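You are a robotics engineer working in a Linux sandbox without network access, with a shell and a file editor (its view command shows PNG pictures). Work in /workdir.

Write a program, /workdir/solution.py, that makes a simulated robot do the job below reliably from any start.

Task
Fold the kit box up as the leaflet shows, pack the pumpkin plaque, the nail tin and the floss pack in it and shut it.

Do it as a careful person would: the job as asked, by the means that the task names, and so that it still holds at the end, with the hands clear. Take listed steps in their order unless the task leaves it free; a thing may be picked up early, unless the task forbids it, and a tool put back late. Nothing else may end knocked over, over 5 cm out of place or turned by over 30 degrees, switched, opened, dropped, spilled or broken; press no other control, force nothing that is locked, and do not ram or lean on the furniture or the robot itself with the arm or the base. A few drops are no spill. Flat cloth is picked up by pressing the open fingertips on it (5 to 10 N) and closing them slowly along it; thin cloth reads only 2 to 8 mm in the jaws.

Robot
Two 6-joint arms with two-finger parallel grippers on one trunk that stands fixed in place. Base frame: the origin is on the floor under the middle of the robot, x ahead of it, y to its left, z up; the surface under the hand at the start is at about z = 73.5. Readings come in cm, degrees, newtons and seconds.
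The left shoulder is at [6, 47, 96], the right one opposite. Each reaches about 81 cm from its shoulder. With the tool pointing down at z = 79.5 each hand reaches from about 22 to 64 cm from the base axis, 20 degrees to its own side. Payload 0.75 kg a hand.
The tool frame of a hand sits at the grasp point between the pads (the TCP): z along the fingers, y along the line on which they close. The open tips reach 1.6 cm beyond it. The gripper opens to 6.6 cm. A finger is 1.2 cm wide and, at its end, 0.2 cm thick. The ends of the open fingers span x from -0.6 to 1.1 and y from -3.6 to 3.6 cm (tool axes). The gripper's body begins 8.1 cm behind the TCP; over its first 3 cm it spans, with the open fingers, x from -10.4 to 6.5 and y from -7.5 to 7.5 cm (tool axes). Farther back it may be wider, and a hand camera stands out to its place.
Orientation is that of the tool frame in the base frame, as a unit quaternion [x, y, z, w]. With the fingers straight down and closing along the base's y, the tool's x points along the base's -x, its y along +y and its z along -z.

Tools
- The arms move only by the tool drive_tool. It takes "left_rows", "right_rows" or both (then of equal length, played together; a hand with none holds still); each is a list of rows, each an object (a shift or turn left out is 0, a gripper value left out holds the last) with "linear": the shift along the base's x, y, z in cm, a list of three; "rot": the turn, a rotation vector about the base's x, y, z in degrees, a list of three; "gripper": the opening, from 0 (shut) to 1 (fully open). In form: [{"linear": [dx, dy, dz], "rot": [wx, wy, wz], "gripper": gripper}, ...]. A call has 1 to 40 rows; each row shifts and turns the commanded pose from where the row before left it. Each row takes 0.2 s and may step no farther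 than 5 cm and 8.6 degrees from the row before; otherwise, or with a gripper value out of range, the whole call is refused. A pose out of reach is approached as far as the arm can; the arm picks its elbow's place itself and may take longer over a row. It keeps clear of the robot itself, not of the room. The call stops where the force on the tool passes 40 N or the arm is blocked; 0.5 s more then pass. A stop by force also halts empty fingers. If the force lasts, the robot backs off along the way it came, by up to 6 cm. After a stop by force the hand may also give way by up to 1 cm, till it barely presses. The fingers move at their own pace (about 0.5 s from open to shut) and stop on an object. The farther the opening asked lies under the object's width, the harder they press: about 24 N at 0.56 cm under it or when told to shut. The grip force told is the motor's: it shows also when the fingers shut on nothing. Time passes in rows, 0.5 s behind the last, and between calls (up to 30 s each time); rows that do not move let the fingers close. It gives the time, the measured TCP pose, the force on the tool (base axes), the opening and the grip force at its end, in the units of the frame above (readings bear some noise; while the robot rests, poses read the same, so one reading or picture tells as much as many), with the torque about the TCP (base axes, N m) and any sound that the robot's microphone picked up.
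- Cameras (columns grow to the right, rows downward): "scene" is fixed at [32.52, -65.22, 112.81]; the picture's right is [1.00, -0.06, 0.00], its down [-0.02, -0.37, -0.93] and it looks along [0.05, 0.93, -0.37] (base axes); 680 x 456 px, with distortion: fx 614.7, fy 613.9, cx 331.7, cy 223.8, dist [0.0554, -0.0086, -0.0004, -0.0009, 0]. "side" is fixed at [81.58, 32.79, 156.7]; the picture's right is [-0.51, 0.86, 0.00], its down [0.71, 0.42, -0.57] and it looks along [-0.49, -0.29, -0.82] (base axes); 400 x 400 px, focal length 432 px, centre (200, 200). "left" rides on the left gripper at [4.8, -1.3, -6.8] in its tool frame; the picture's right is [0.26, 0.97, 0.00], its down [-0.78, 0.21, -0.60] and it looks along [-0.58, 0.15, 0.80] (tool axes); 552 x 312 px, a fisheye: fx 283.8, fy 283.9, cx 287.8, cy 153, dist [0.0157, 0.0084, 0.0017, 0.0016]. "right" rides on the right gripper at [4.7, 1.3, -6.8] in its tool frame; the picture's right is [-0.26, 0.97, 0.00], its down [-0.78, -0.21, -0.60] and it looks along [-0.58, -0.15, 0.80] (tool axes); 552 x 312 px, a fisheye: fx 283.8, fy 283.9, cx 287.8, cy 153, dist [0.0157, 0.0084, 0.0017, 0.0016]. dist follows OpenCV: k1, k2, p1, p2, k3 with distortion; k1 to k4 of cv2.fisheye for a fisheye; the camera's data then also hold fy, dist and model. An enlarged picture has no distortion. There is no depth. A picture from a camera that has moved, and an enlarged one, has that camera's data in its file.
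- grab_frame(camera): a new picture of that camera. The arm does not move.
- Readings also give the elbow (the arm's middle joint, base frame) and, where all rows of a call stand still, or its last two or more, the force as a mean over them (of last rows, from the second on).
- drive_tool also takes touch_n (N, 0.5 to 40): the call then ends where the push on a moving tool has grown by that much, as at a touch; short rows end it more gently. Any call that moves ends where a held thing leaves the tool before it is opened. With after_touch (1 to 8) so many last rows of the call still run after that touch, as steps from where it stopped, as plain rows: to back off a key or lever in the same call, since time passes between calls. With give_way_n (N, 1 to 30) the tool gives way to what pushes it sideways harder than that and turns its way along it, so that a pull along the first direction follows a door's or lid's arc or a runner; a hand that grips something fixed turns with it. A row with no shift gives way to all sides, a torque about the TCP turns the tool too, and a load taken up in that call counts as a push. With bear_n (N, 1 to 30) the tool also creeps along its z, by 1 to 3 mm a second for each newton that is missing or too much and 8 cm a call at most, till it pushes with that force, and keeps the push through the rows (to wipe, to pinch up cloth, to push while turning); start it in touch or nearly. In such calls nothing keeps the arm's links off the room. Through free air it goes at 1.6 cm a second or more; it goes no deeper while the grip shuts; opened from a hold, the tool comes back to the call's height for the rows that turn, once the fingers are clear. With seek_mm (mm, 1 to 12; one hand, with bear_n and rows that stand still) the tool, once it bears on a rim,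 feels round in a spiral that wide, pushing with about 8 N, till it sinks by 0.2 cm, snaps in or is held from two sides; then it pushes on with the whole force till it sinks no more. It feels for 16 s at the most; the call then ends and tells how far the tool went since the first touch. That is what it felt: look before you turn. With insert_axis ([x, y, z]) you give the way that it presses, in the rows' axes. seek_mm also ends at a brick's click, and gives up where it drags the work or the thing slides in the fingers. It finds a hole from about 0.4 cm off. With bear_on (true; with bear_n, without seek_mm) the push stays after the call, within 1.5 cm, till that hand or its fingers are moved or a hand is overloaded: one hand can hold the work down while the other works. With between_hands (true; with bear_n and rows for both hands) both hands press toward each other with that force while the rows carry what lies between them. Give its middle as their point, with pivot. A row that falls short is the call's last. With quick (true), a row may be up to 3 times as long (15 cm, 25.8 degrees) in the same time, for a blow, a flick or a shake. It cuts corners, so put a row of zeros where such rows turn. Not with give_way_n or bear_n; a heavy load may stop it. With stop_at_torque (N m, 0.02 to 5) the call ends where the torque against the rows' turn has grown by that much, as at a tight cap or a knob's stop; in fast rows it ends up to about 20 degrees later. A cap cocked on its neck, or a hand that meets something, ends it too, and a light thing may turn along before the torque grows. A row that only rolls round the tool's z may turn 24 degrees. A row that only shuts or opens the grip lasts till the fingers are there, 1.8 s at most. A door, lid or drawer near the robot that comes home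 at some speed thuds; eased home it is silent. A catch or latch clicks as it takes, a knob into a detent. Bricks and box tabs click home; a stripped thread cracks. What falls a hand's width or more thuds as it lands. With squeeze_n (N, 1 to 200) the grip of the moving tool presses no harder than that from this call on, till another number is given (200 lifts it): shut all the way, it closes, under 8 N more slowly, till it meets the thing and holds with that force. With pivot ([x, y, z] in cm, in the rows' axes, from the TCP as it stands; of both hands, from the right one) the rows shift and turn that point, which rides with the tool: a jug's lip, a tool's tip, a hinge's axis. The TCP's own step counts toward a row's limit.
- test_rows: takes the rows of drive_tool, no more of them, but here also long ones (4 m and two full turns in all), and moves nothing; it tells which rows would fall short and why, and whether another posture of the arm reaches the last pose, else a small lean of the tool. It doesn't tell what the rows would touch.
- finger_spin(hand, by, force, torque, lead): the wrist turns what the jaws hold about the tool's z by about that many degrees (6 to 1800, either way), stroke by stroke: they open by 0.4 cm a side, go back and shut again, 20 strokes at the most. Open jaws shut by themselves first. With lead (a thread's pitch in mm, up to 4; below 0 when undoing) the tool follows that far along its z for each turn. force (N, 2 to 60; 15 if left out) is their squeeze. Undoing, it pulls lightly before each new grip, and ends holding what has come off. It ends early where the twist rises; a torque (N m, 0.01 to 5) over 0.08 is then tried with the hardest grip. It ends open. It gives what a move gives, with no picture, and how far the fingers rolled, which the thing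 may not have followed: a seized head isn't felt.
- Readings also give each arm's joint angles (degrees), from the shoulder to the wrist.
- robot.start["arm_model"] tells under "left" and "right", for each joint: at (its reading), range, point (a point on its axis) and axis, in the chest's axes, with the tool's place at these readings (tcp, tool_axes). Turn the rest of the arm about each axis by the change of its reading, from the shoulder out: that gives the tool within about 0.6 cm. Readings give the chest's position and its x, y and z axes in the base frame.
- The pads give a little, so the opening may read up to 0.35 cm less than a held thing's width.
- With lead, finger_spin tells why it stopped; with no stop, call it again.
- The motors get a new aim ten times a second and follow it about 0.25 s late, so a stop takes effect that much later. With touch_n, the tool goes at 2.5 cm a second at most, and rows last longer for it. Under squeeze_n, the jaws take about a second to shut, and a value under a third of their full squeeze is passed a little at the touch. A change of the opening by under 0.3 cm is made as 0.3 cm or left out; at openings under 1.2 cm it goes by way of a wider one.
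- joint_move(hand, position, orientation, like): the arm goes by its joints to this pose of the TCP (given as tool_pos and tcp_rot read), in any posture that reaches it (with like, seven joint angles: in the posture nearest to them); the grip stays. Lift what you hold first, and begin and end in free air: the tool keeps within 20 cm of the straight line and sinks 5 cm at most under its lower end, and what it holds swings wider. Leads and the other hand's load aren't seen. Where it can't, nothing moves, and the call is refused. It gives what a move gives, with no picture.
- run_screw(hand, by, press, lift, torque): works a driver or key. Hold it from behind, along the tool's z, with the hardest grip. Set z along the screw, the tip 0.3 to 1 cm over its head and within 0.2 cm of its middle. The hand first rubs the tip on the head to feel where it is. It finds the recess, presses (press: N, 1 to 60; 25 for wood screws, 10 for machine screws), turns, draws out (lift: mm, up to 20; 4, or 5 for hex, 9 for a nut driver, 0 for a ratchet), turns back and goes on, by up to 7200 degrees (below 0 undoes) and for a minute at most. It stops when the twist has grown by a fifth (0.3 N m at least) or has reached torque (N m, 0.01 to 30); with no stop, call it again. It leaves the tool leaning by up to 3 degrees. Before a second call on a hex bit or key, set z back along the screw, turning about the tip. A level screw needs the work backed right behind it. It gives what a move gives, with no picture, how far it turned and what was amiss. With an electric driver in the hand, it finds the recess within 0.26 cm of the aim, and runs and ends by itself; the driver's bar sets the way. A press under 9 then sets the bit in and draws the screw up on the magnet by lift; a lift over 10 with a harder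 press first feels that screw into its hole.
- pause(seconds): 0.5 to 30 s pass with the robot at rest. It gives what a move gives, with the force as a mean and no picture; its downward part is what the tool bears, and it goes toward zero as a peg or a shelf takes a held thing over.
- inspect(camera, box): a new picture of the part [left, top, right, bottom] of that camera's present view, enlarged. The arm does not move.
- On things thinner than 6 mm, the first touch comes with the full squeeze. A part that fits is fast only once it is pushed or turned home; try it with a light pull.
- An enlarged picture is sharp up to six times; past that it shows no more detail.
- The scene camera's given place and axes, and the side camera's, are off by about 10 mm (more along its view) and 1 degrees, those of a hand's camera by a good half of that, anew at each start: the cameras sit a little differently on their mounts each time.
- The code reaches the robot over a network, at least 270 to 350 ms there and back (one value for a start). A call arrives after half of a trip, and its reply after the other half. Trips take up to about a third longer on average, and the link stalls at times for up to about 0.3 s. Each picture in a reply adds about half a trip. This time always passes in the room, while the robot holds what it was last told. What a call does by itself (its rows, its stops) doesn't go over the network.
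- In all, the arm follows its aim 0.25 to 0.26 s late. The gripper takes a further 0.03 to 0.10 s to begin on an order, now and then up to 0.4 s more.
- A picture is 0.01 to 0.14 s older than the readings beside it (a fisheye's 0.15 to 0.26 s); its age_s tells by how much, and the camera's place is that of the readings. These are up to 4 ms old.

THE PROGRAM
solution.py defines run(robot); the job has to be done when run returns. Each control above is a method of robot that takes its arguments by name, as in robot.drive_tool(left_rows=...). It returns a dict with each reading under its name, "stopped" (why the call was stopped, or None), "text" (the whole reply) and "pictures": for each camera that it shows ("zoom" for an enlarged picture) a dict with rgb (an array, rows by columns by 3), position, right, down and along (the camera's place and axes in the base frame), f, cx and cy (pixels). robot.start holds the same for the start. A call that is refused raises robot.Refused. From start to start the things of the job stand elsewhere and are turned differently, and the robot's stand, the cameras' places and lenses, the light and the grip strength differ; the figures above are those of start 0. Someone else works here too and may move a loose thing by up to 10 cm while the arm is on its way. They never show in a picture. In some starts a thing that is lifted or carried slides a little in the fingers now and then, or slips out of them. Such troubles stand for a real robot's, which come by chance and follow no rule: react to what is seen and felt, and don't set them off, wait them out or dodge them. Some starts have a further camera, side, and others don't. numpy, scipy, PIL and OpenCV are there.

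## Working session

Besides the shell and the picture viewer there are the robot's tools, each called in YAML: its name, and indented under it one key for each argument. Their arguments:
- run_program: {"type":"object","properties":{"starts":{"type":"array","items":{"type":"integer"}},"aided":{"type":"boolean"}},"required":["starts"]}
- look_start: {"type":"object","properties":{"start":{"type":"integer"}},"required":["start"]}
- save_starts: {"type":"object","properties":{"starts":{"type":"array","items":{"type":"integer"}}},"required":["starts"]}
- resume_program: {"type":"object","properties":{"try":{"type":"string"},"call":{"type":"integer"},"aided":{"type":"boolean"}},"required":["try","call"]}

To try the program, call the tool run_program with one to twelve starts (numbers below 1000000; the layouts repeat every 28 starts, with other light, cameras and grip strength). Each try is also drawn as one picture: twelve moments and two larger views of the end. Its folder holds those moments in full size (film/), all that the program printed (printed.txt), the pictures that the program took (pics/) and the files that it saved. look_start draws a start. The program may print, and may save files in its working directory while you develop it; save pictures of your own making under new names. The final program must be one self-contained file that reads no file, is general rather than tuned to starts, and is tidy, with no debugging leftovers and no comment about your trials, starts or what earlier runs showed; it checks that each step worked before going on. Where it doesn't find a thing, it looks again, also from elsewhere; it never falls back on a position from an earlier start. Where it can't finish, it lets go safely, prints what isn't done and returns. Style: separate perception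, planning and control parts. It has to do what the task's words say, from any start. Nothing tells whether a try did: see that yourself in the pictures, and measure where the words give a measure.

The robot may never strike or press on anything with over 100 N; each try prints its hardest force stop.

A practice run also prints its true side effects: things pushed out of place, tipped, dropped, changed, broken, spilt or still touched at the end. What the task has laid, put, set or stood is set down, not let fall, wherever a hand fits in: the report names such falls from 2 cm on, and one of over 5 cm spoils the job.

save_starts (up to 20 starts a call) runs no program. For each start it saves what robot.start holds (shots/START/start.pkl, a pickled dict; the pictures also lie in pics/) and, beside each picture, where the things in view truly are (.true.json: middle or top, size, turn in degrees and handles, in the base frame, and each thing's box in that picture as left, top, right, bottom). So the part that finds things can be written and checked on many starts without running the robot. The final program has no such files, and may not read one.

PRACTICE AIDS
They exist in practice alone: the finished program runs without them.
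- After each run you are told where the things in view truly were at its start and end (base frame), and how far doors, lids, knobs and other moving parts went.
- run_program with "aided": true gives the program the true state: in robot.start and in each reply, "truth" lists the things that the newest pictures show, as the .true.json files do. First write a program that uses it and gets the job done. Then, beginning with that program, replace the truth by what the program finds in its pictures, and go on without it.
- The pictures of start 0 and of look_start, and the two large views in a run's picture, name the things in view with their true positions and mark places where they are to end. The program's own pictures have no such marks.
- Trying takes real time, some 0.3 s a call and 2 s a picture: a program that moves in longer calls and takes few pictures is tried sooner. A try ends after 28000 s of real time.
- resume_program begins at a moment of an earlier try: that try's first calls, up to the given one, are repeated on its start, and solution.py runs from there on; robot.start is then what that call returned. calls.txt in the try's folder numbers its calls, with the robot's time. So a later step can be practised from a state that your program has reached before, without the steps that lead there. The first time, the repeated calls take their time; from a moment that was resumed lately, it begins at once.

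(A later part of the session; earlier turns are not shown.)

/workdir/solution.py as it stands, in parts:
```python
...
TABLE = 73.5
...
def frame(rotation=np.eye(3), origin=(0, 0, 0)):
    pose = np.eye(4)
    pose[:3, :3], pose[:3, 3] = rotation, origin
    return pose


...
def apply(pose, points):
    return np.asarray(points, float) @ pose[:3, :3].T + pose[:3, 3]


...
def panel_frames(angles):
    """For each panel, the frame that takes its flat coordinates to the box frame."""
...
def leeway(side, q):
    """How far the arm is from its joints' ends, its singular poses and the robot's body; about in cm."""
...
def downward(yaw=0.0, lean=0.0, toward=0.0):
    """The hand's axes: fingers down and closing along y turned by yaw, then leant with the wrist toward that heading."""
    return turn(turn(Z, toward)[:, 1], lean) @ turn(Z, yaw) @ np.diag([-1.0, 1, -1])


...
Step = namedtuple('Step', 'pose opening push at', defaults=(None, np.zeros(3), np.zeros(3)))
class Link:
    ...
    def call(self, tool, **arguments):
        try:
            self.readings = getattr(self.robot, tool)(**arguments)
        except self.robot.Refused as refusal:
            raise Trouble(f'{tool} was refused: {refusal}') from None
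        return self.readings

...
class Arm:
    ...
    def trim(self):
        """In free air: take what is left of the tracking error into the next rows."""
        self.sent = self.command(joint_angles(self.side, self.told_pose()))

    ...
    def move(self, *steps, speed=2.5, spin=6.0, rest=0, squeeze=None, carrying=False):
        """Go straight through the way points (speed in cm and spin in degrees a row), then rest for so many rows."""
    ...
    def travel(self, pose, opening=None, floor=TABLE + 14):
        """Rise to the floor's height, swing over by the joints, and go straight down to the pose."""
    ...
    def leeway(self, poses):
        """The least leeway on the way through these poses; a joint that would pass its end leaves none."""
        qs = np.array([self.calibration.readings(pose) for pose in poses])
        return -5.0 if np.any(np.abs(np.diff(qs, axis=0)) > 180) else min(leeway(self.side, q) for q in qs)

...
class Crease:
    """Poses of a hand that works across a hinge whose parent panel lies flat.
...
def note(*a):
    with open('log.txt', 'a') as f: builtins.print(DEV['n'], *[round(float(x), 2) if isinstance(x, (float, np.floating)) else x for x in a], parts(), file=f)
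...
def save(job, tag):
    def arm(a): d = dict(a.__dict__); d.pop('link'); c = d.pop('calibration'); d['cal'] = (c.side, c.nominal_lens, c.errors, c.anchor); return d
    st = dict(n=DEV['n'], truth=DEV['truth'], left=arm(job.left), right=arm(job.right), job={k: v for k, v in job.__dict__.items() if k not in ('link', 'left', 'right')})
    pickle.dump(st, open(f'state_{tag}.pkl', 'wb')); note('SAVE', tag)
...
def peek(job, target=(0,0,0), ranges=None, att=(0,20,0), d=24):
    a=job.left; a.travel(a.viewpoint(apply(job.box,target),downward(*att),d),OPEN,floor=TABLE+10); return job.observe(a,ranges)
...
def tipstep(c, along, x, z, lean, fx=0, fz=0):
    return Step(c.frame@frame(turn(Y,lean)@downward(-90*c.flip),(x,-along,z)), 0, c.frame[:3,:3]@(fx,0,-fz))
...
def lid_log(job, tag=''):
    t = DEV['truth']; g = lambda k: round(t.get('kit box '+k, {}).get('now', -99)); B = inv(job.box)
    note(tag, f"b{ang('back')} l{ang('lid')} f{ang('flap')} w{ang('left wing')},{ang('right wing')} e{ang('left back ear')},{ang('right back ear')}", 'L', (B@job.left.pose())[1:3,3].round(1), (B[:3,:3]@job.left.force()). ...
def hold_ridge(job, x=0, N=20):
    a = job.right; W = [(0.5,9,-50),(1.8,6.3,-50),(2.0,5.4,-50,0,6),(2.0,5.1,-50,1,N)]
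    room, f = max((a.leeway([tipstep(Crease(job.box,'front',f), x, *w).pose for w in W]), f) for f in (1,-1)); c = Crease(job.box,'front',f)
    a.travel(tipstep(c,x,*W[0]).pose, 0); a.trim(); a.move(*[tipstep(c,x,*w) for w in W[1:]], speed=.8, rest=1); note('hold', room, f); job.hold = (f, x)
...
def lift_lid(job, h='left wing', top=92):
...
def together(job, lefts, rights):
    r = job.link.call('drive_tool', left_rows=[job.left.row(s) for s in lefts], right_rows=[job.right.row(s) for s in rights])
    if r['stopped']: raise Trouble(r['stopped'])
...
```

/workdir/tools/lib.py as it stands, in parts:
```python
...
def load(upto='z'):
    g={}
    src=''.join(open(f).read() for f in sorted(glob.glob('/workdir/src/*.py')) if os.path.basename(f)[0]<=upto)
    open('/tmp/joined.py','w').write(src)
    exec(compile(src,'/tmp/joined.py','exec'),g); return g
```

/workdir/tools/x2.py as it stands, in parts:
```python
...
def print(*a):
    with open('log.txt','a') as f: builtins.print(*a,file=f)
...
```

View /workdir/start0/pics/000_scene.png

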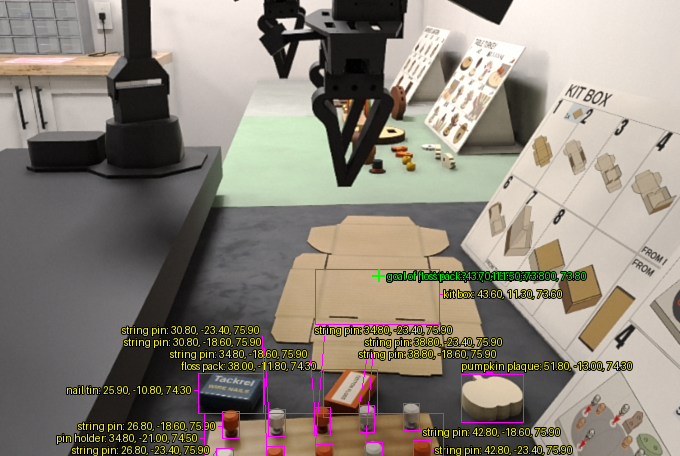

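View /workdir/pics/leaf.png

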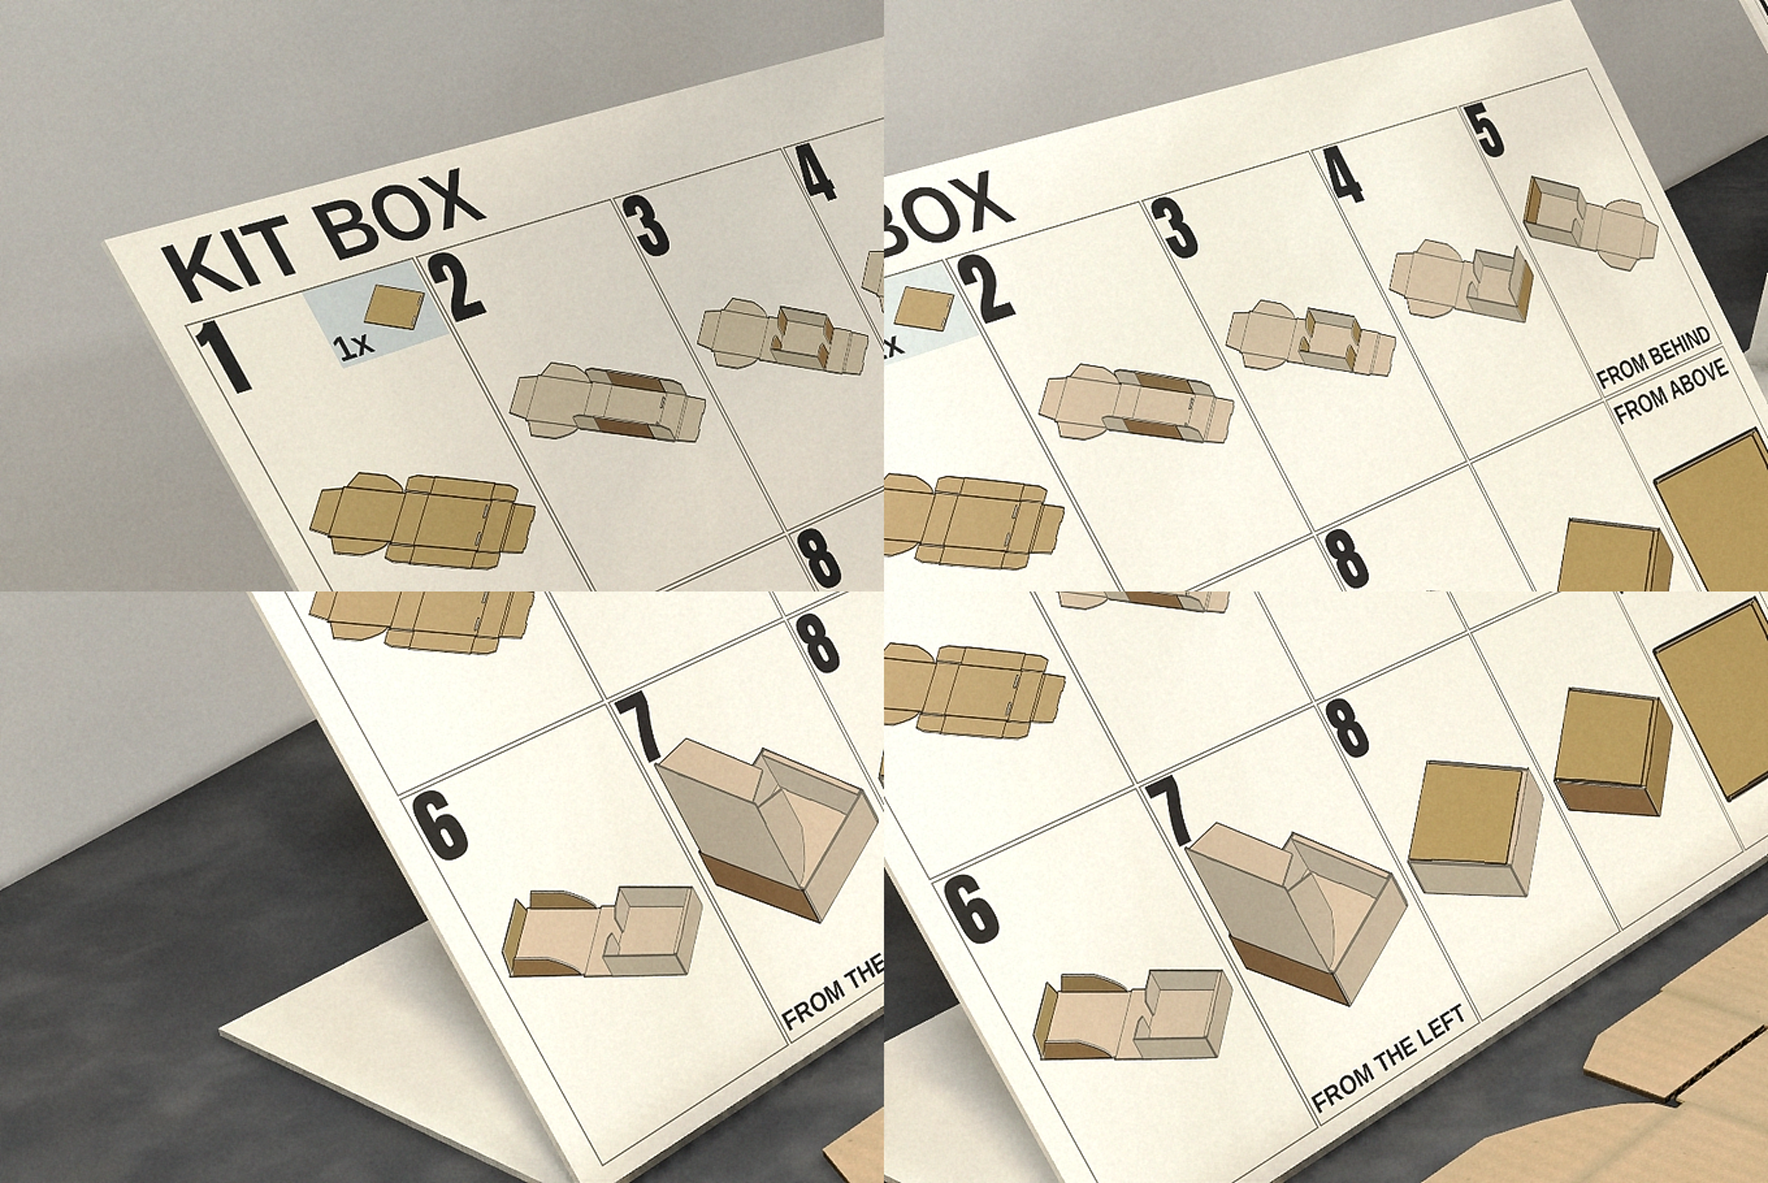

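```bash
cd /workdir && tools/lg 3 'seen' | cut -c1-200; cat runs/080*/printed.txt | head; python3 -c "
import pickle,glob
st=pickle.load(open(glob.glob('runs/080*/state_shut.pkl')[0],'rb'))
for k,t in st['truth'].items():
    if 'pin' not in k or 'pump' in k: print(t)
"
```

```text
== 078_start16
796 b91 l49 f63 w97,90 e94,97 L [3.1 9.4] [-2 2 1] R [2 3 -2] [36.3,11.2 0 ls=90 fw=90 bw=91 rs=90? lfe=90 wt=94 lbe=94 rbe=97 rfe=90? iw=86 l=49 llw=97 rlw=90 lf=63]
797 61 b91 l59 f63 w97,90 e94,97 L [3 8.2] [-3 4 2] R [2 4 -3] [36.4,11.1 0 ls=90 fw=90 bw=91 rs=90? lfe=90? wt=94 lbe=94 rbe=97 rfe=90? iw=86 l=59 llw=97 rlw=90 lf=63]
798 b91 l57 f82 w97,90 e94,97 L [3.1 8.3] [-5 7 14] R [-2 -8 -2] [36.4,11.1 0 ls=90 fw=90 bw=91 rs=90? lfe=90? wt=94 lbe=94 rbe=97 rfe=90? iw=86 l=57 llw=97 rlw=90 lf=82]
800 66 b91 l58 f94 w97,90 e94,97 L [3 8.3] [-3 6 16] R [2 -6 -2] [36.4,11.0 0 ls=90 fw=90 bw=91 rs=90? lfe=90? wt=94 lbe=94 rbe=97 rfe=90? iw=86 l=58 llw=97 rlw=90 lf=94]
802 70 b91 l61 f94 w97,90 e95,97 L [2.8 8 ] [-3 5 19] R [1 -4 -3] [36.4,11.0 -1 ls=90 fw=90 bw=91 rs=90? lfe=90? wt=94 lbe=95 rbe=97 rfe=90? iw=86 l=61 llw=97 rlw=90 lf=94]
804 74 b91 l64 f94 w97,90 e96,97 L [2.7 7.8] [-3 6 21] R [1 -4 -6] [36.4,11.0 -1 ls=90 fw=90 bw=91 rs=90? lfe=90? wt=94 lbe=96 rbe=97 rfe=90? iw=86 l=64 llw=97 rlw=90 lf=94]
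806 78 b91 l65 f91 w97,90 e96,97 L [2.6 7.7] [-4 5 24] R [3 -3 -5] [36.4,11.0 -1 ls=90 fw=90 bw=91 rs=90? lfe=90? wt=94 lbe=96 rbe=97 rfe=90? iw=86 l=65 llw=97 rlw=90 lf=91]
807 b87 l82 f46 w97,90 e91,91 L [2.8 6.5] [0 -1 3] R [3 3 -3] [36.3,11.2 0 ls=90 fw=90 bw=87 rs=90 lfe=90? wt=94 lbe=91 rbe=91 rfe=90? iw=86 l=82 llw=97 rlw=90 lf=46]
807 SAVE in [36.3,11.2 0 ls=90 fw=90 bw=87 rs=90 lfe=90? wt=94 lbe=91 rbe=91 rfe=90? iw=86 l=82 llw=97 rlw=90 lf=46]
808 84 b87 l86 f46 w97,90 e90,90 L [2.8 6.1] [1 -2 3] R [2 2 -2] [36.3,11.2 0 ls=90 fw=90? bw=87 rs=90 lfe=90? wt=94 lbe=90 rbe=90 rfe=90? iw=86 l=86 llw=97 rlw=90 lf=46]
809 90 b88 l88 f36 w97,90 e90,90 L [2.7 5.9] [0 0 9] R [3 2 -1] [36.3,11.2 0 ls=90 fw=90? bw=88 rs=90 lfe=90? wt=94 lbe=90 rbe=90 rfe=90? iw=86 l=88 llw=97 rlw=90 lf=36]
810 90 b88 l88 f30 w97,90 e90,90 L [2.7 5.8] [-0 -0 12] R [2 3 -3] [36.3,11.2 0 ls=90 fw=90? bw=88 rs=90 lfe=90? wt=94 lbe=90 rbe=90 rfe=90? iw=86 l=88 llw=97 rlw=90 lf=30]
811 90 b87 l90 f20 w97,90 e90,90 L [2.8 5.8] [1 -2 16] R [2 3 -2] [36.3,11.2 0 ls=90 fw=90? bw=87 rs=90 lfe=90? wt=94 lbe=90 rbe=90 rfe=90? iw=86 l=90 llw=97 rlw=90 lf=20]
812 90 b88 l88 f33 w97,90 e90,90 L [2.7 5.9] [-1 0 1] R [2 2 -3] [36.4,11.2 0 ls=90 fw=90? bw=88 rs=90 lfe=90? wt=94 lbe=90 rbe=90 rfe=90? iw=86 l=88 llw=97 rlw=90 lf=33]
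813 84 b87 l85 f43 w97,90 e90,90 L [2.9 6.2] [-0 1 -1] R [3 3 -1] [36.4,11.2 0 ls=90 fw=90? bw=87 rs=90 lfe=90? wt=94 lbe=90 rbe=90 rfe=90? iw=86 l=85 llw=97 rlw=90 lf=43]
814 70 b86 l74 f43 w97,90 e90,90 L [3.1 7.3] [0 0 -2] R [2 3 -2] [36.4,11.0 0 ls=90 fw=90? bw=86 rs=90 lfe=90? wt=94 lbe=90 rbe=90 rfe=90? iw=86 l=74 llw=97 rlw=90 lf=43]
815 50 b80 l58 f43 w97,90 e89,90 L [3.2 9.5] [0 0 -2] R [2 3 -2] [36.4,10.1 0 ls=90 fw=90 bw=80 rs=90 lfe=90? wt=94 lbe=89 rbe=90 rfe=90? iw=86 l=58 llw=97 rlw=90 lf=43]
816 b80 l58 f43 w97,90 e89,90 L [3.2 9.5] [0 0 -2] R [2 3 -2] [36.4,10.0 0 ls=90 fw=90 bw=80 rs=90? lfe=90? wt=94 lbe=89 rbe=90 rfe=90? iw=86 l=58 llw=97 rlw=90 lf=43]
818 SAVE shut [36.8,4.1 14 ls=90 fw=90 bw=70 rs=90? lfe=90? wt=94 lbe=89 rbe=90 rfe=90? iw=86 l=56 llw=97 rlw=90 lf=43]
== 079_start16
796 b91 l49 f63 w97,90 e94,97 L [3.1 9.4] [-2 2 1] R [2 3 -2] [36.3,11.2 0 ls=90? fw=90 bw=91 rs=90? lfe=90 wt=94 lbe=94 rbe=97 rfe=90? iw=86 l=49 llw=97 rlw=90 lf=63]
797 58 b77 l33 f63 w97,90 e94,97 L [0.8 9.9] [-1 2 1] R [2 4 -3] [36.4,4.5 0 ls=90? fw=90 bw=77 rs=90? lfe=90 wt=94 lbe=94 rbe=97 rfe=90? iw=86 l=33 llw=97 rlw=90 lf=63]
798 b67 l30 f63 w97,90 e94,97 L [0.8 9.9] [-1 1 0] R [-1 -3 1] [36.4,2.3 0 ls=90 fw=90 bw=67 rs=90 lfe=90 wt=94 lbe=94 rbe=97 rfe=90? iw=86 l=30 llw=97 rlw=90 lf=63]
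799 64 b66 l30 f63 w97,90 e94,97 L [0.4 9 ] [1 -0 1] R [0 0 2] [36.3,1.7 0 ls=90 fw=90? bw=66 rs=90 lfe=90? wt=94 lbe=94 rbe=97 rfe=90? iw=86 l=30 llw=97 rlw=90 lf=63]
800 70 b66 l30 f63 w97,90 e94,97 L [0.4 8.1] [0 -0 2] R [1 1 1] [36.3,1.5 -1 ls=90 fw=90? bw=66 rs=90 lfe=90? wt=94 lbe=94 rbe=97 rfe=90? iw=86 l=30 llw=97 rlw=90 lf=63]
801 76 b65 l32 f67 w97,90 e94,97 L [0.5 7.1] [-0 0 2] R [-2 -2 2] [36.3,1.4 -1 ls=90 fw=90? bw=65 rs=90 lfe=90? wt=94 lbe=94 rbe=97 rfe=90? iw=86 l=32 llw=97 rlw=90 lf=67]
802 b58 l31 f71 w97,90 e94,97 L [0.4 7.1] [0 -0 2] R [1 1 -3] [36.5,-1.0 1 ls=90 fw=90 bw=58 rs=90 lfe=90 wt=94 lbe=94 rbe=97 rfe=90? iw=86 l=31 llw=97 rlw=90 lf=71]
802 SAVE in [36.5,-1.0 1 ls=90 fw=90 bw=58 rs=90 lfe=90 wt=94 lbe=94 rbe=97 rfe=90? iw=86 l=31 llw=97 rlw=90 lf=71]
803 84 b56 l33 f82 w97,90 e94,97 L [0.5 6.2] [0 -1 2] R [-1 1 -2] [36.5,-1.0 1 ls=90? fw=90 bw=56 rs=90? lfe=90 wt=94 lbe=94 rbe=97 rfe=90? iw=86 l=33 llw=97 rlw=90 lf=82]
804 90 b52 l38 f88 w97,90 e94,97 L [0.6 5.5] [-1 -0 4] R [-0 0 -2] [36.5,-1.0 1 ls=90? fw=90 bw=52 rs=90? lfe=90 wt=94 lbe=94 rbe=97 rfe=90? iw=86 l=38 llw=97 rlw=90 lf=88]
805 90 b48 l43 f89 w97,90 e94,97 L [0.8 5.2] [-1 0 2] R [0 -0 -2] [36.5,-1.0 1 ls=90? fw=90 bw=48 rs=90? lfe=90 wt=94 lbe=94 rbe=97 rfe=90? iw=86 l=43 llw=97 rlw=90 lf=89]
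806 90 b43 l49 f91 w97,90 e94,97 L [1.2 4.7] [1 0 4] R [0 1 -2] [36.5,-1.0 1 ls=90? fw=90 bw=43 rs=90? lfe=90 wt=94 lbe=94 rbe=97 rfe=90? iw=86 l=49 llw=97 rlw=90 lf=91]
807 90 b53 l37 f87 w97,90 e94,97 L [0.5 5.6] [-0 0 -3] R [-1 0 -3] [36.6,-1.0 0 ls=90? fw=90 bw=53 rs=90? lfe=90 wt=94 lbe=94 rbe=97 rfe=90? iw=86 l=37 llw=97 rlw=90 lf=87]
808 84 b54 l34 f80 w97,90 e94,97 L [0.6 6.3] [0 1 -2] R [-1 1 -3] [36.6,-1.0 0 ls=90? fw=90 bw=54 rs=90? lfe=90 wt=94 lbe=94 rbe=97 rfe=90? iw=86 l=34 llw=97 rlw=90 lf=80]
809 70 b57 l31 f63 w97,90 e94,97 L [0.7 8 ] [0 1 -2] R [1 0 -2] [36.6,-1.0 0 ls=90? fw=90 bw=57 rs=90? lfe=90 wt=94 lbe=94 rbe=97 rfe=90? iw=86 l=31 llw=97 rlw=90 lf=63]
810 50 b57 l28 f63 w97,90 e94,? L [0.8 11.4] [-1 -1 -3] R [-1 0 -2] [36.6,-1.3 0 ls=90 fw=90 bw=57 rs=90? lfe=90 wt=94 lbe=94 rbe=97 rfe=90? iw=86 l=28 llw=97 rlw=90 lf=63]
811 b57 l28 f63 w97,90 e94,? L [0.8 11.4] [0 -0 -2] R [-0 0 -2] [36.6,-1.3 0 ls=90 fw=90 bw=57 rs=90? lfe=90 wt=94 lbe=94 rbe=97? rfe=90? iw=86 l=28 llw=97 rlw=90 lf=63]
813 SAVE shut [38.4,-5.1 0 ls=90 fw=90? bw=63 rs=90? lfe=90 wt=94 lbe=94 rbe=97 rfe=90? iw=86 l=30 llw=97 rlw=90 lf=63]
== 080_start16
796 55 b91 l54 f63 w97,90 e?,? L [0.7 10.6] [1 -0 2] R [-0 -3 24] [36.3,11.4 -1 ls=90 fw=90 bw=91 rs=90 lfe=90 wt=94 lbe=94 rbe=97 rfe=90? iw=85 l=54 llw=97 rlw=90 lf=63]
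797 b91 l55 f63 w97,90 e94,? L [0.7 10.6] [0 1 2] R [2 3 -3] [36.3,11.4 -1 ls=90 fw=90 bw=91 rs=90 lfe=90 wt=94 lbe=94 rbe=97? rfe=90? iw=86 l=55 llw=97 rlw=90 lf=63]
798 58 b91 l58 f63 w97,90 e94,? L [0.6 10.1] [-0 -1 3] R [3 3 -3] [36.3,11.4 0 ls=90 fw=90 bw=91 rs=90? lfe=90 wt=94 lbe=94 rbe=97? rfe=90? iw=86 l=58 llw=97 rlw=90 lf=63]
799 b91 l64 f72 w97,90 e?,? L [0.7 10 ] [0 -0 1] R [-2 -3 2] [35.8,13.5 0 ls=90 fw=90 bw=91 rs=90 lfe=90 wt=94 lbe=94 rbe=97? rfe=90? iw=86 l=64 llw=97 rlw=90 lf=72]
800 64 b91 l70 f66 w97,90 e?,? L [0.5 9 ] [-0 0 3] R [1 1 2] [35.6,13.7 0 ls=90 fw=90 bw=91 rs=90 lfe=90 wt=94 lbe=94? rbe=97? rfe=90? iw=86 l=70 llw=97 rlw=90 lf=66]
801 70 b91 l75 f66 w97,90 e?,? L [0.4 8.1] [0 -0 2] R [-1 -0 2] [35.6,13.9 0 ls=90 fw=90 bw=91 rs=90 lfe=90 wt=94 lbe=94? rbe=97? rfe=90? iw=86 l=75 llw=97 rlw=90 lf=66]
802 76 b91 l80 f64 w97,90 e?,? L [0.4 7.2] [0 -0 2] R [-1 -0 1] [35.6,14.0 0 ls=90 fw=90 bw=91 rs=90 lfe=90 wt=94 lbe=94? rbe=97? rfe=90? iw=86 l=80 llw=97 rlw=90 lf=64]
803 b91 l80 f63 w97,90 e?,? L [0.4 7.2] [1 -1 1] R [-1 1 -2] [35.6,14.0 0 ls=90 fw=90 bw=91 rs=90 lfe=90 wt=94 lbe=94? rbe=97? rfe=90? iw=86 l=80 llw=97 rlw=90 lf=63]
803 SAVE in [35.6,14.0 0 ls=90 fw=90 bw=91 rs=90 lfe=90 wt=94 lbe=94? rbe=97? rfe=90? iw=86 l=80 llw=97 rlw=90 lf=63]
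804 84 b91 l85 f42 w97,90 e?,? L [0.4 6.3] [0 -2 5] R [0 0 -3] [35.6,14.0 0 ls=90 fw=90 bw=91 rs=90 lfe=90 wt=94 lbe=94? rbe=97? rfe=90? iw=86 l=85 llw=97 rlw=90 lf=42]
805 90 b91 l87 f16 w97,90 e?,? L [0.3 5.9] [-1 0 10] R [-0 -0 -2] [35.6,14.0 0 ls=90 fw=90 bw=91 rs=90 lfe=90 wt=94 lbe=94? rbe=97? rfe=90? iw=86 l=87 llw=97 rlw=90 lf=16]
806 90 b90 l89 f-2 w97,90 e?,? L [0.4 5.7] [-0 -0 11] R [0 -0 -2] [35.6,14.0 0 ls=90 fw=90 bw=90 rs=90 lfe=90 wt=94 lbe=94? rbe=97? rfe=90? iw=86 l=89 llw=97 rlw=90 lf=-2]
807 90 b89 l90 f-5 w97,90 e?,? L [0.4 5.7] [0 0 17] R [-1 0 -3] [35.6,14.0 0 ls=90 fw=90 bw=89 rs=90 lfe=90 wt=94 lbe=94? rbe=97? rfe=90? iw=86 l=90 llw=97 rlw=90 lf=-5]
808 90 b89 l88 f15 w97,90 e?,? L [0.2 6 ] [-0 -1 -0] R [-1 0 -3] [35.8,13.9 0 ls=90 fw=90 bw=89 rs=90 lfe=90 wt=94 lbe=94? rbe=97? rfe=90? iw=86 l=88 llw=97 rlw=90 lf=15]
809 84 b88 l87 f18 w97,90 e?,? L [0.3 6.4] [1 -0 -2] R [1 0 -2] [35.9,13.9 0 ls=90 fw=90 bw=88 rs=90 lfe=90 wt=94 lbe=94? rbe=97? rfe=90? iw=86 l=87 llw=97 rlw=90 lf=18]
810 70 b87 l78 f18 w97,90 e?,? L [0.7 8.1] [0 0 -3] R [0 1 -2] [35.8,13.9 0 ls=90 fw=90 bw=87 rs=90 lfe=90 wt=94 lbe=94? rbe=97? rfe=90? iw=86 l=78 llw=97 rlw=90 lf=18]
811 50 b84 l65 f18 w97,90 e?,? L [0.8 11.5] [1 -0 -2] R [-0 1 -2] [35.8,13.6 0 ls=90 fw=90 bw=84 rs=90 lfe=90 wt=94 lbe=94? rbe=97? rfe=90? iw=86 l=65 llw=97 rlw=90 lf=18]
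812 b84 l65 f18 w97,90 e?,? L [0.8 11.6] [0 -0 -2] R [-0 0 -2] [35.8,13.6 0 ls=90 fw=90 bw=84 rs=90 lfe=90 wt=94 lbe=94? rbe=97? rfe=90? iw=86 l=65 llw=97 rlw=90 lf=18]
814 SAVE shut [35.5,11.8 7 ls=90 fw=90 bw=84? rs=90 lfe=90 wt=94 lbe=91 rbe=97? rfe=90? iw=86 l=62 llw=97 rlw=90 lf=20]
{'name': 'kit box', 'centre': [35.5, 11.8, 73.7], 'size': [15.3, 15.3, 0.3], 'yaw': 7.0, 'tilt': 0, 'foot_top_z': [73.5, 73.8], 'n': 814}
{'name': 'pumpkin plaque', 'centre': [47.9, -13.1, 74.3], 'size': [5.7, 5.3, 1.6], 'yaw': -20.0, 'tilt': 0, 'foot_top_z': [73.5, 75.1], 'n': 814}
{'name': 'kit box inside', 'top': [35.4, 11.9, 73.8], 'size': [12.6, 11.6], 'yaw': 7.0, 'n': 814}
{'name': 'nail tin', 'centre': [25.0, -16.9, 74.3], 'size': [5.6, 3.8, 1.6], 'yaw': -88.0, 'tilt': 0, 'foot_top_z': [73.5, 75.1], 'n': 814}
{'name': 'floss pack', 'centre': [33.8, -16.2, 74.3], 'size': [5.8, 3.4, 1.6], 'yaw': 161.0, 'tilt': 0, 'foot_top_z': [73.5, 75.1], 'n': 814}
{'name': 'kit box left side', 'centre': [27.9, 10.8, 76.3], 'moves': 'turns', 'axis': [-0.13, 0.99, 0.0], 'pivot': [27.9, 10.8, 73.7], 'now': 89.8, 'shut_open': [90.0, 0.0], 'n': 814}
{'name': 'kit box front wall', 'centre': [36.4, 4.2, 76.3], 'moves': 'turns', 'axis': [-0.99, -0.13, 0.0], 'pivot': [36.4, 4.2, 73.6], 'now': 89.5, 'shut_open': [90.0, 0.0], 'n': 814}
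{'name': 'kit box back wall', 'centre': [35.8, 21.5, 76.3], 'moves': 'turns', 'axis': [1.0, 0.0, 0.0], 'pivot': [35.8, 21.2, 73.7], 'now': 84.0, 'shut_open': [90.0, 0.0], 'n': 812}
{'name': 'kit box right side', 'centre': [43.1, 12.7, 76.3], 'moves': 'turns', 'axis': [0.13, -0.99, 0.0], 'pivot': [43.1, 12.7, 73.7], 'now': 89.8, 'shut_open': [90.0, 0.0], 'n': 814}
{'name': 'kit box left front ear', 'centre': [31.7, 3.9, 76.3], 'handles': [[34.0, 4.2, 75.3]], 'moves': 'turns', 'axis': [0.0, 0.0, 1.0], 'pivot': [28.8, 3.6, 76.4], 'now': 89.6, 'shut_open': [90.0, 0.0], 'n': 814}
{'name': 'kit box wall top', 'centre': [36.4, 4.5, 78.9], 'moves': 'turns', 'axis': [-0.99, -0.13, 0.0], 'pivot': [36.4, 4.1, 78.9], 'now': 93.7, 'shut_open': [90.0, 0.0], 'n': 814}
{'name': 'kit box left back ear', 'centre': [29.9, 18.4, 76.3], 'handles': [[32.1, 18.7, 75.3]], 'moves': 'turns', 'axis': [0.0, 0.0, -1.0], 'pivot': [26.9, 18.1, 76.4], 'now': 90.8, 'shut_open': [90.0, 0.0], 'n': 814}
{'name': 'kit box right back ear', 'centre': [41.2, 18.3, 76.3], 'handles': [[38.9, 18.0, 75.9]], 'moves': 'turns', 'axis': [0.0, 0.0, 1.0], 'pivot': [44.1, 18.6, 76.4], 'now': 97.4, 'shut_open': [90.0, 0.0], 'n': 795}
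{'name': 'kit box right front ear', 'centre': [39.7, 9.7, 76.3], 'handles': [[37.4, 9.6, 75.9]], 'moves': 'turns', 'axis': [-0.01, 0.0, -1.0], 'pivot': [42.6, 9.8, 76.4], 'now': 89.6, 'shut_open': [90.0, 0.0], 'n': 447}
{'name': 'kit box inner wall', 'centre': [36.3, 4.9, 76.3], 'handles': [[36.3, 4.9, 74.5]], 'moves': 'turns', 'axis': [-0.99, -0.13, 0.0], 'pivot': [36.4, 4.8, 78.9], 'now': 85.5, 'shut_open': [90.0, 0.0], 'n': 814}
{'name': 'kit box lid', 'centre': [35.2, 14.2, 83.0], 'moves': 'turns', 'axis': [0.99, 0.13, 0.0], 'pivot': [34.4, 20.0, 78.9], 'now': 61.8, 'shut_open': [90.0, 0.0], 'n': 814}
{'name': 'kit box left lid wing', 'centre': [28.4, 11.9, 81.6], 'handles': [[28.9, 10.0, 80.9]], 'moves': 'turns', 'axis': [0.1, -0.81, 0.58], 'pivot': [28.0, 13.3, 83.0], 'now': 96.6, 'shut_open': [90.0, 0.0], 'n': 814}
{'name': 'kit box right lid wing', 'centre': [42.5, 13.7, 81.6], 'handles': [[42.7, 11.7, 80.9]], 'moves': 'turns', 'axis': [-0.1, 0.81, -0.58], 'pivot': [42.3, 15.1, 83.0], 'now': 90.2, 'shut_open': [90.0, 0.0], 'n': 814}
{'name': 'kit box lid flap', 'centre': [36.2, 6.3, 87.7], 'handles': [[36.3, 4.9, 88.1]], 'moves': 'turns', 'axis': [0.99, 0.13, 0.0], 'pivot': [35.9, 8.4, 87.1], 'now': 19.9, 'shut_open': [90.0, 0.0], 'n': 814}
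{'name': 'leaflet', 'centre': [62.9, 19.0, 86.8], 'size': [42.0, 19.3, 26.5], 'yaw': -88.0, 'tilt': 0, 'foot_top_z': [73.5, 100.0], 'n': 561}
```

```bash
cd /workdir
cat > tools/use_f.py <<'E'
def rear_step(job, flip, A, lean, N=0, n=(0,1), w=6.4):
    axes = downward(0 if flip>0 else 180, lean, 90); at = np.array([0, -w/2*flip, 0])
    return Step(job.box @ frame(axes, np.r_[0, A] - axes@at), w, job.box[:3,:3]@np.r_[0, -N*np.array(n)], at)
def on_lid(job, flip, b, l, s, lean, N=0):
    t = np.radians(b+l); d, n = np.array([np.cos(t),np.sin(t)]), np.array([np.sin(t),-np.cos(t)])
    off = .25 + max(0, (14.25-s)*np.tan(np.radians(24-(b+l-90+lean))))
    return rear_step(job, flip, np.array([7.65+5.3*np.cos(np.radians(b)), 5.3*np.sin(np.radians(b))]) + s*d + off*n, lean, N, n if b+l<140 else (0,1))
def push_lid(job):
    a = job.left; W = [(40,0,11,48),(60,0,10,45),(80,2,8,45),(90,14,6,42,3),(90,35,5.6,40,2),(90,50,5.6,39,2),(90,58,5.6,39,3)]
    room, f = max((a.leeway([on_lid(job, f, *w).pose for w in W]), f) for f in (1,-1)); note("push", room, f); job.flip = f
    first = on_lid(job, f, *W[0]).pose
    a.travel(first @ frame(origin=-7*Z), 6.4, floor=TABLE+24); a.move(Step(first), rest=1); a.trim()
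    for w in W[1:]: a.move(on_lid(job, f, *w), speed=1.2, rest=1); lid_log(job, w[:2])
    save(job,'nearly')
def shut_lid(job):
    a, b = job.left, job.right; f, x = job.hold; c = Crease(job.box,'front',f); R = lambda *w: tipstep(c,x,*w); f0 = job.angles['flap']
    def L(l, N=3): return rear_step(job, job.flip, (3.0, 5.3 + 4.65/np.tan(np.radians(l)) + .25/np.sin(np.radians(l))), 39, N)
    def F(l, f, N=0, r=2.8):
        p = apply(panel_frames({'back':90,'lid':l,'flap':f})['flap'], (0, 27.2+r, -.35)); n = np.radians(l+f-180)
        return R(p[1]+7.65, p[2], -55, N*np.cos(n), -N*np.sin(n))
    a.move(L(59), speed=.6, rest=1); lid_log(job,59)
    b.move(*[R(*w) for w in [(2,5.4,-50),(1.0,5.9,-50),(-1.2,6.5,-55),(-3,8.8,-55)]], speed=1, rest=1); lid_log(job)
    b.move(F(59,f0-20), F(59,f0), speed=.6, rest=1); lid_log(job)
    for g in (80,97,114): b.move(F(59,g,5), speed=.6, rest=1); lid_log(job,g)
    for ls in ((61,63,65,65),(67,69,71,71),(73,75,77,77)):
        together(job, [L(l+2,N=6) for l in ls], [F(l,np.interp(l,(71,77),(114,106)),5) for l in ls]); lid_log(job,ls[-1])
    b.move(R(0,6.6,-55), R(-2,7,-55), R(-6,12,-40), speed=1, rest=1); lid_log(job); save(job,'in')
    for l, N in ((84,6),(90,6),(90,12),(90,18)): a.move(L(l,N=N), speed=.6, rest=1); lid_log(job,l)
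    for l in (90,84,70,50): a.move(L(l,N=0), speed=.6, rest=1); lid_log(job,l)
    job.link.call('pause', seconds=20); lid_log(job)
E
cat > tools/e.py <<'E'
def experiment(job):
    hold_ridge(job); lift_lid(job); push_lid(job); shut_lid(job); peek(job); save(job,'shut')
E
grep -n "def experiment" -A4 runs/077*/solution.py | tail -8; python3 tools/mk.py 077 tucked
```

```text
1109:def experiment(job):
1110-    adopt(job,747); true_box(job,(0,.4)); true_angles(job); job.angles.update({'flap':62,'right wing':90})
1111-    for h in ('left back ear','right back ear'): tuck(job,h,13); peek(job,(0,8,0),d=30); true_box(job,(0,.4)); true_angles(job)
1112-    save(job,'tucked'); hold_ridge(job); lift_lid(job); push_lid(job); shut_lid(job); peek(job); save(job,'shut')
/workdir/runs/077_start16/state_tucked.pkl call 773
```

resume_program:
  try: "077_start16"
  call: 773
  aided: true

```text
start 16: the program ran to its end; ended at 1737 s after 43 calls; force stops 0; side effects: none; picture: runs/081_start16/film.png
truly, at the start (base frame, cm): kit box middle [35.7, 11.0, 73.6], turned 5.0 degrees; pumpkin plaque middle [47.9, -13.1, 74.3], turned -20.0 degrees; kit box inside top [35.7, 11.2, 73.8], turned 5.0 degrees; nail tin middle [25.0, -16.9, 74.3], turned -88.0 degrees; floss pack middle [33.8, -16.2, 74.3], turned 161.0 degrees; kit box left side middle [25.4, 10.2, 73.6], turned to -0.0 degrees (shut 90.0, open 0.0); kit box front wall middle [36.5, 0.7, 73.6], turned to -0.0 degrees (shut 90.0, open 0.0); kit box back wall middle [34.8, 21.3, 73.6], turned to -0.0 degrees (shut 90.0, open 0.0); string pin middle [30.8, -23.6, 75.9], turned -90.0 degrees; kit box right side middle [46.0, 11.9, 73.6], turned to -0.0 degrees (shut 90.0, open 0.0);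 string pin middle [26.8, -23.6, 75.9], turned -90.0 degrees; kit box left front ear middle [26.3, -0.1, 73.6], turned to -0.0 degrees (shut 90.0, open 0.0); string pin middle [34.8, -23.6, 75.9], turned -90.0 degrees; kit box wall top middle [36.8, -2.2, 73.6], turned to -0.0 degrees (shut 90.0, open 0.0); kit box left back ear middle [24.6, 20.4, 73.6], turned to 0.0 degrees (shut 90.0, open 0.0); string pin middle [38.8, -23.6, 75.9], turned -90.0 degrees
truly, at the end (base frame, cm): kit box middle [36.2, 11.4, 73.7], turned -1.0 degrees; pumpkin plaque middle [47.9, -13.1, 74.3], turned -20.0 degrees; kit box inside top [36.2, 11.5, 73.8], turned -1.0 degrees; nail tin middle [25.0, -16.9, 74.3], turned -88.0 degrees; floss pack middle [33.8, -16.2, 74.3], turned 161.0 degrees; kit box wall top middle [36.0, 4.0, 78.9], turned to 93.6 degrees (shut 90.0, open 0.0); kit box lid middle [36.2, 12.1, 78.6], turned to 94.8 degrees (shut 90.0, open 0.0); kit box front wall middle [36.0, 3.7, 76.3], turned to 89.5 degrees (shut 90.0, open 0.0); kit box inner wall middle [36.1, 4.4, 76.3], turned to 85.6 degrees (shut 90.0, open 0.0); kit box lid flap middle [36.1, 4.9, 76.1], turned to 84.9 degrees (shut 90.0, open 0.0); kit box left lid wing middle [29.2, 12.0, 76.6], turned to 96.6 degrees (shut 90.0, open 0.0); kit box left side middle [28.5, 11.5, 76.3], turned to 89.8 degrees (shut 90.0, open 0.0); kit box left back ear middle [31.6, 18.8, 76.3], turned to 89.5 degrees (shut 90.0, open 0.0); kit box right lid wing middle [43.4, 11.7, 76.6], turned to 89.3 degrees (shut 90.0, open 0.0); kit box back wall middle [36.4, 19.1, 76.3], turned to 87.8 degrees (shut 90.0, open 0.0); kit box right side middle [43.9, 11.2, 76.3], turned to 89.8 degrees (shut 90.0, open 0.0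)
truly, parts that move: kit box left side turns from 90 (shut) to 0 (open) degrees: -0 at the start, -0 to 91.3 on the way, 89.8 at the end; kit box front wall turns from 90 (shut) to 0 (open) degrees: -0 at the start, -0 to 90.5 on the way, 89.5 at the end; kit box back wall turns from 90 (shut) to 0 (open) degrees: -0 at the start, -0 to 90.6 on the way, 87.8 at the end; kit box right side turns from 90 (shut) to 0 (open) degrees: -0 at the start, -0 to 91.4 on the way, 89.8 at the end; kit box left front ear turns from 90 (shut) to 0 (open) degrees: -0 at the start, -0 to 90.1 on the way, 89.6 at the end; kit box wall top turns from 90 (shut) to 0 (open) degrees: -0 at the start, -0 to 94.3 on the way, 93.6 at the end; kit box left back ear turns from 90 (shut) to 0 (open) degrees: 0 at the start, 0 to 172 on the way, 89.5 at the end; kit box right back ear turns from 90 (shut) to 0 (open) degrees: 60.4 at the start, 60.4 to 172 on the way, 89.5 at the end
```

```bash
cd /workdir && tools/lg 1 'seen' | sed -E 's/ [a-z]+=[-0-9?]*//g'
```

```text
== 081_start16
775 hold 5.46 1 [36.2,11.3 0]
775 lift 1.13 -1 [36.2,11.3 0]
778 0.27 b0 l0 f62 w98,90 e?,? L [21.7 2.3] [1 1 2] R [-1 -3 22] [36.2,11.3 0]
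779 10 b9 l0 f62 w97,90 e?,? L [21.1 4.8] [-2 1 -3] R [-1 -4 23] [36.3,11.4 0]
780 20 b17 l3 f62 w96,90 e?,? L [20.1 7.1] [-2 1 -4] R [-2 -5 24] [36.3,11.4 -1 t1]
781 35 b? l8 f62 w96,90 e88,? L [18 9.9] [-2 3 1] R [-0 -2 22] [36.3,11.4 -1 t1]
782 55 b? l8 f62 w97,90 e88,? L [14 12.7] [-1 4 1] R [0 -2 21] [36.3,11.4 -1]
783 75 b? l6 f62 w97,90 e88,? L [9.1 14.2] [-2 6 -0] R [1 -1 21] [36.3,11.4 -1]
784 92 b? l5 f62 w97,90 e90,? L [4.9 14 ] [-5 6 0] R [0 -2 21] [36.3,11.4 -1]
785 b? l2 f62 w97,90 e90,? L [13.6 13 ] [2 -2 1] R [0 -2 21] [36.3,11.4 -1]
787 b? l0 f62 w97,? e90,98 L [11.6 19.6] [1 1 -3] R [0 -2 21] [36.3,11.4 -1]
787 push 6.8 1 [36.3,11.4 -1]
790 (60, 0) b58 l2 f63 w97,90 e?,? L [18.4 10.6] [0 0 -2] R [-0 -3 21] [36.3,11.4 -1]
791 (80, 2) b78 l4 f63 w97,90 e?,? L [12.3 10.7] [-2 2 1] R [-0 -1 21] [36.3,11.4 -1]
792 (90, 14) b91 l16 f? w97,90 e92,98 L [8.5 9.1] [-2 4 1] R [-0 -3 22] [36.3,11.4 -1]
793 (90, 35) b91 l34 f? w97,90 e93,98 L [6.9 8 ] [-3 3 3] R [0 -2 21] [36.3,11.4 -1]
794 (90, 50) b91 l48 f63 w97,90 e93,98 L [6.1 7 ] [-3 1 3] R [-0 -2 21] [36.3,11.4 -1]
795 (90, 58) b91 l56 f63 w97,90 e93,98 L [5.7 6.4] [-2 2 3] R [-0 -1 21] [36.3,11.4 -1]
795 SAVE nearly [36.3,11.4 -1]
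796 59 b91 l57 f63 w97,90 e93,98 L [5.6 6.3] [-3 2 2] R [-1 -3 22] [36.3,11.4 -1]
797 b91 l58 f63 w97,90 e93,98 L [5.6 6.2] [-3 2 3] R [3 4 -4] [36.3,11.4 -1]
798 b91 l58 f63 w97,90 e93,98 L [5.6 6.2] [-3 1 3] R [1 0 2] [36.3,11.4 -1]
799 80 b90 l61 f77 w97,90 e93,97 L [5.6 6.1] [-2 2 2] R [-1 -3 2] [36.2,11.7 -2]
800 97 b90 l60 f94 w97,90 e93,97 L [5.6 6.1] [-3 3 4] R [-2 -6 1] [36.2,11.7 -2]
801 114 b89 l62 f112 w97,90 e93,97 L [5.7 6.1] [-3 4 4] R [-2 -6 2] [36.2,11.8 -1]
802 65 b86 l72 f112 w97,90 e91,91 L [5.9 5.5] [-2 4 7] R [1 -3 1] [36.3,11.8 -1]
803 71 b86 l79 f116 w97,90 e89,89 L [5.9 4.9] [-2 4 9] R [1 -3 0] [36.3,11.8 -1 t1]
804 77 b87 l87 f101 w97,89 e89,89 L [5.9 4.2] [-2 3 5] R [-0 -4 1] [36.3,11.9 -1 t3]
805 b87 l85 f92 w97,89 e89,89 L [5.8 4.2] [-0 0 1] R [-0 0 -3] [36.2,11.8 -1]
805 SAVE in [36.2,11.8 -1]
806 84 b87 l88 f91 w97,89 e89,90 L [5.7 3.9] [-1 1 4] R [-0 0 -3] [36.2,11.8 -1]
807 90 b88 l94 f86 w97,89 e90,90 L [5.7 3.3] [-0 1 4] R [0 1 -3] [36.2,11.8 -1]
808 90 b88 l95 f85 w97,89 e90,90 L [5.7 3.2] [2 -1 7] R [-0 -0 -3] [36.2,11.8 -1]
809 90 b88 l95 f85 w97,89 e90,90 L [5.8 3.1] [1 -1 13] R [-0 0 -2] [36.2,11.8 -1]
810 90 b88 l95 f? w97,89 e90,90 L [5.5 3.6] [-1 0 -2] R [0 1 -3] [36.2,11.5 -1]
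811 84 b88 l95 f? w97,89 e90,90 L [5.5 4.2] [2 -0 -3] R [1 -1 -3] [36.2,11.4 -1]
812 70 b88 l95 f? w97,89 e90,90 L [5.5 5.3] [2 -1 -2] R [1 0 -3] [36.2,11.4 -1]
813 50 b88 l95 f? w97,89 e90,90 L [5.5 7.6] [-0 -1 -2] R [-0 -0 -2] [36.2,11.4 -1]
814 b88 l95 f? w97,89 e90,90 L [5.4 7.6] [-0 0 -3] R [-0 0 -3] [36.2,11.4 -1]
816 SAVE shut [36.2,11.4 -1]
```

```bash
cd /workdir
cat tools/lay.py; python3 tools/lay.py | head -40; ls -la pics
```

```text
import sys; sys.path.insert(0,'/workdir/tools'); import lib; globals().update(lib.load('c'))
import json,glob,pickle
tiles=[]; names={}; k=3.4
for s in range(28):
    T={}
    for f in glob.glob(f'shots/{s}/pics/*.true.json'):
        for t in json.load(open(f))['things']:
            if 'centre' in t: T[t['name'],tuple(t['centre'])]=t
    d=pickle.load(open(f'shots/{s}/start.pkl','rb'))
    Xg,Yg=np.meshgrid(10+np.arange(240)/k,72-np.arange(370)/k); P=np.stack([Xg,Yg,Xg*0+73.5],-1); im=np.zeros((370,240,3),np.uint8)
    for c in('scene','side'):
        if c not in d['pictures']: continue
        v=View(d['pictures'][c]); uv=v.pixels(apply(inv(v.pose),P)).astype(np.float32); w=cv2.remap(v.rgb,uv[...,0],uv[...,1],cv2.INTER_LINEAR).astype(np.uint8)
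        m=v.sees(uv)
        if c=='scene' or not (im.any(-1).mean()>.75): im[m]=w[m]
    im=im[...,::-1].copy(); px=lambda P:np.int32(np.c_[(P[:,0]-10)*k,(72-P[:,1])*k])
    for y in(0,20,40,60): cv2.polylines(im,[px(np.array([[10,y],[85,y]]))],0,(0,220,220))
    for x in(17,40,60): cv2.polylines(im,[px(np.array([[x,72],[x,-50]]))],0,(0,220,220))
    for (n,c),t in T.items():
        names[n]=names.get(n,0)+1
        if n=='string pin' or 'size' not in t: continue
        a=np.radians(t.get('yaw',0)); R=np.array([[np.cos(a),-np.sin(a)],[np.sin(a),np.cos(a)]]); w,h=np.array(t['size'][:2])/2
        P=np.array([[-w,-h],[w,-h],[w,h],[-w,h]])
        col=(0,0,255) if n in('nail tin','floss pack','pumpkin plaque') else (255,0,0)
        if n=='kit box': P=np.array([[-7,-19],[7,-19],[7.5,-13],[13,-13],[13,13],[11.7,25],[6,31.6],[-6,31.6],[-11.7,25],[-13,13],[-13,-13],[-7.5,-13]]); col=(0,120,200)
        cv2.polylines(im,[px(P@R.T+c[:2])],1,col)
    cv2.putText(im,str(s),(2,15),0,.5,(0,255,0)); tiles.append(im)
print(names)
cv2.imwrite('pics/m.png',np.vstack([np.hstack(tiles[i:i+7]) for i in range(0,28,7)]))
{'kit box': 28, 'pumpkin plaque': 28, 'nail tin': 28, 'floss pack': 28, 'string pin': 189, 'pin holder': 11, 'kit box inner wall': 6, 'kit box wall top': 10, 'kit box left front ear': 9, 'leaflet': 5, 'kit box right lid wing': 3, 'kit box right back ear': 11, 'kit box lid': 3, 'kit box lid flap': 1, 'kit box back wall': 15, 'kit box right side': 12, 'kit box right front ear': 9, 'kit box front wall': 11, 'kit box left side': 10, 'kit box left back ear': 3}
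total 26824
drwxr-xr-x 2 agent agent    4096 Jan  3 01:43 .
drwxr-xr-x 9 agent agent    4096 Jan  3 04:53 ..
-rw-r--r-- 1 agent agent 1982370 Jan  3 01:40 g.png
-rw-r--r-- 1 agent agent 3257715 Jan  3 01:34 leaf.png
-rw-r--r-- 1 agent agent 3843703 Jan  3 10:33 m.png
-rw-r--r-- 1 agent agent 2618136 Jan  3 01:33 m_left0.png
-rw-r--r-- 1 agent agent 2601631 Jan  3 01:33 m_left1.png
-rw-r--r-- 1 agent agent 2647871 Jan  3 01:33 m_right0.png
-rw-r--r-- 1 agent agent 2719436 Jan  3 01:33 m_right1.png
-rw-r--r-- 1 agent agent 3318723 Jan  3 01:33 m_scene0.png
-rw-r--r-- 1 agent agent 3344880 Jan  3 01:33 m_scene1.png
-rw-r--r-- 1 agent agent 1104056 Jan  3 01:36 rect.png
```

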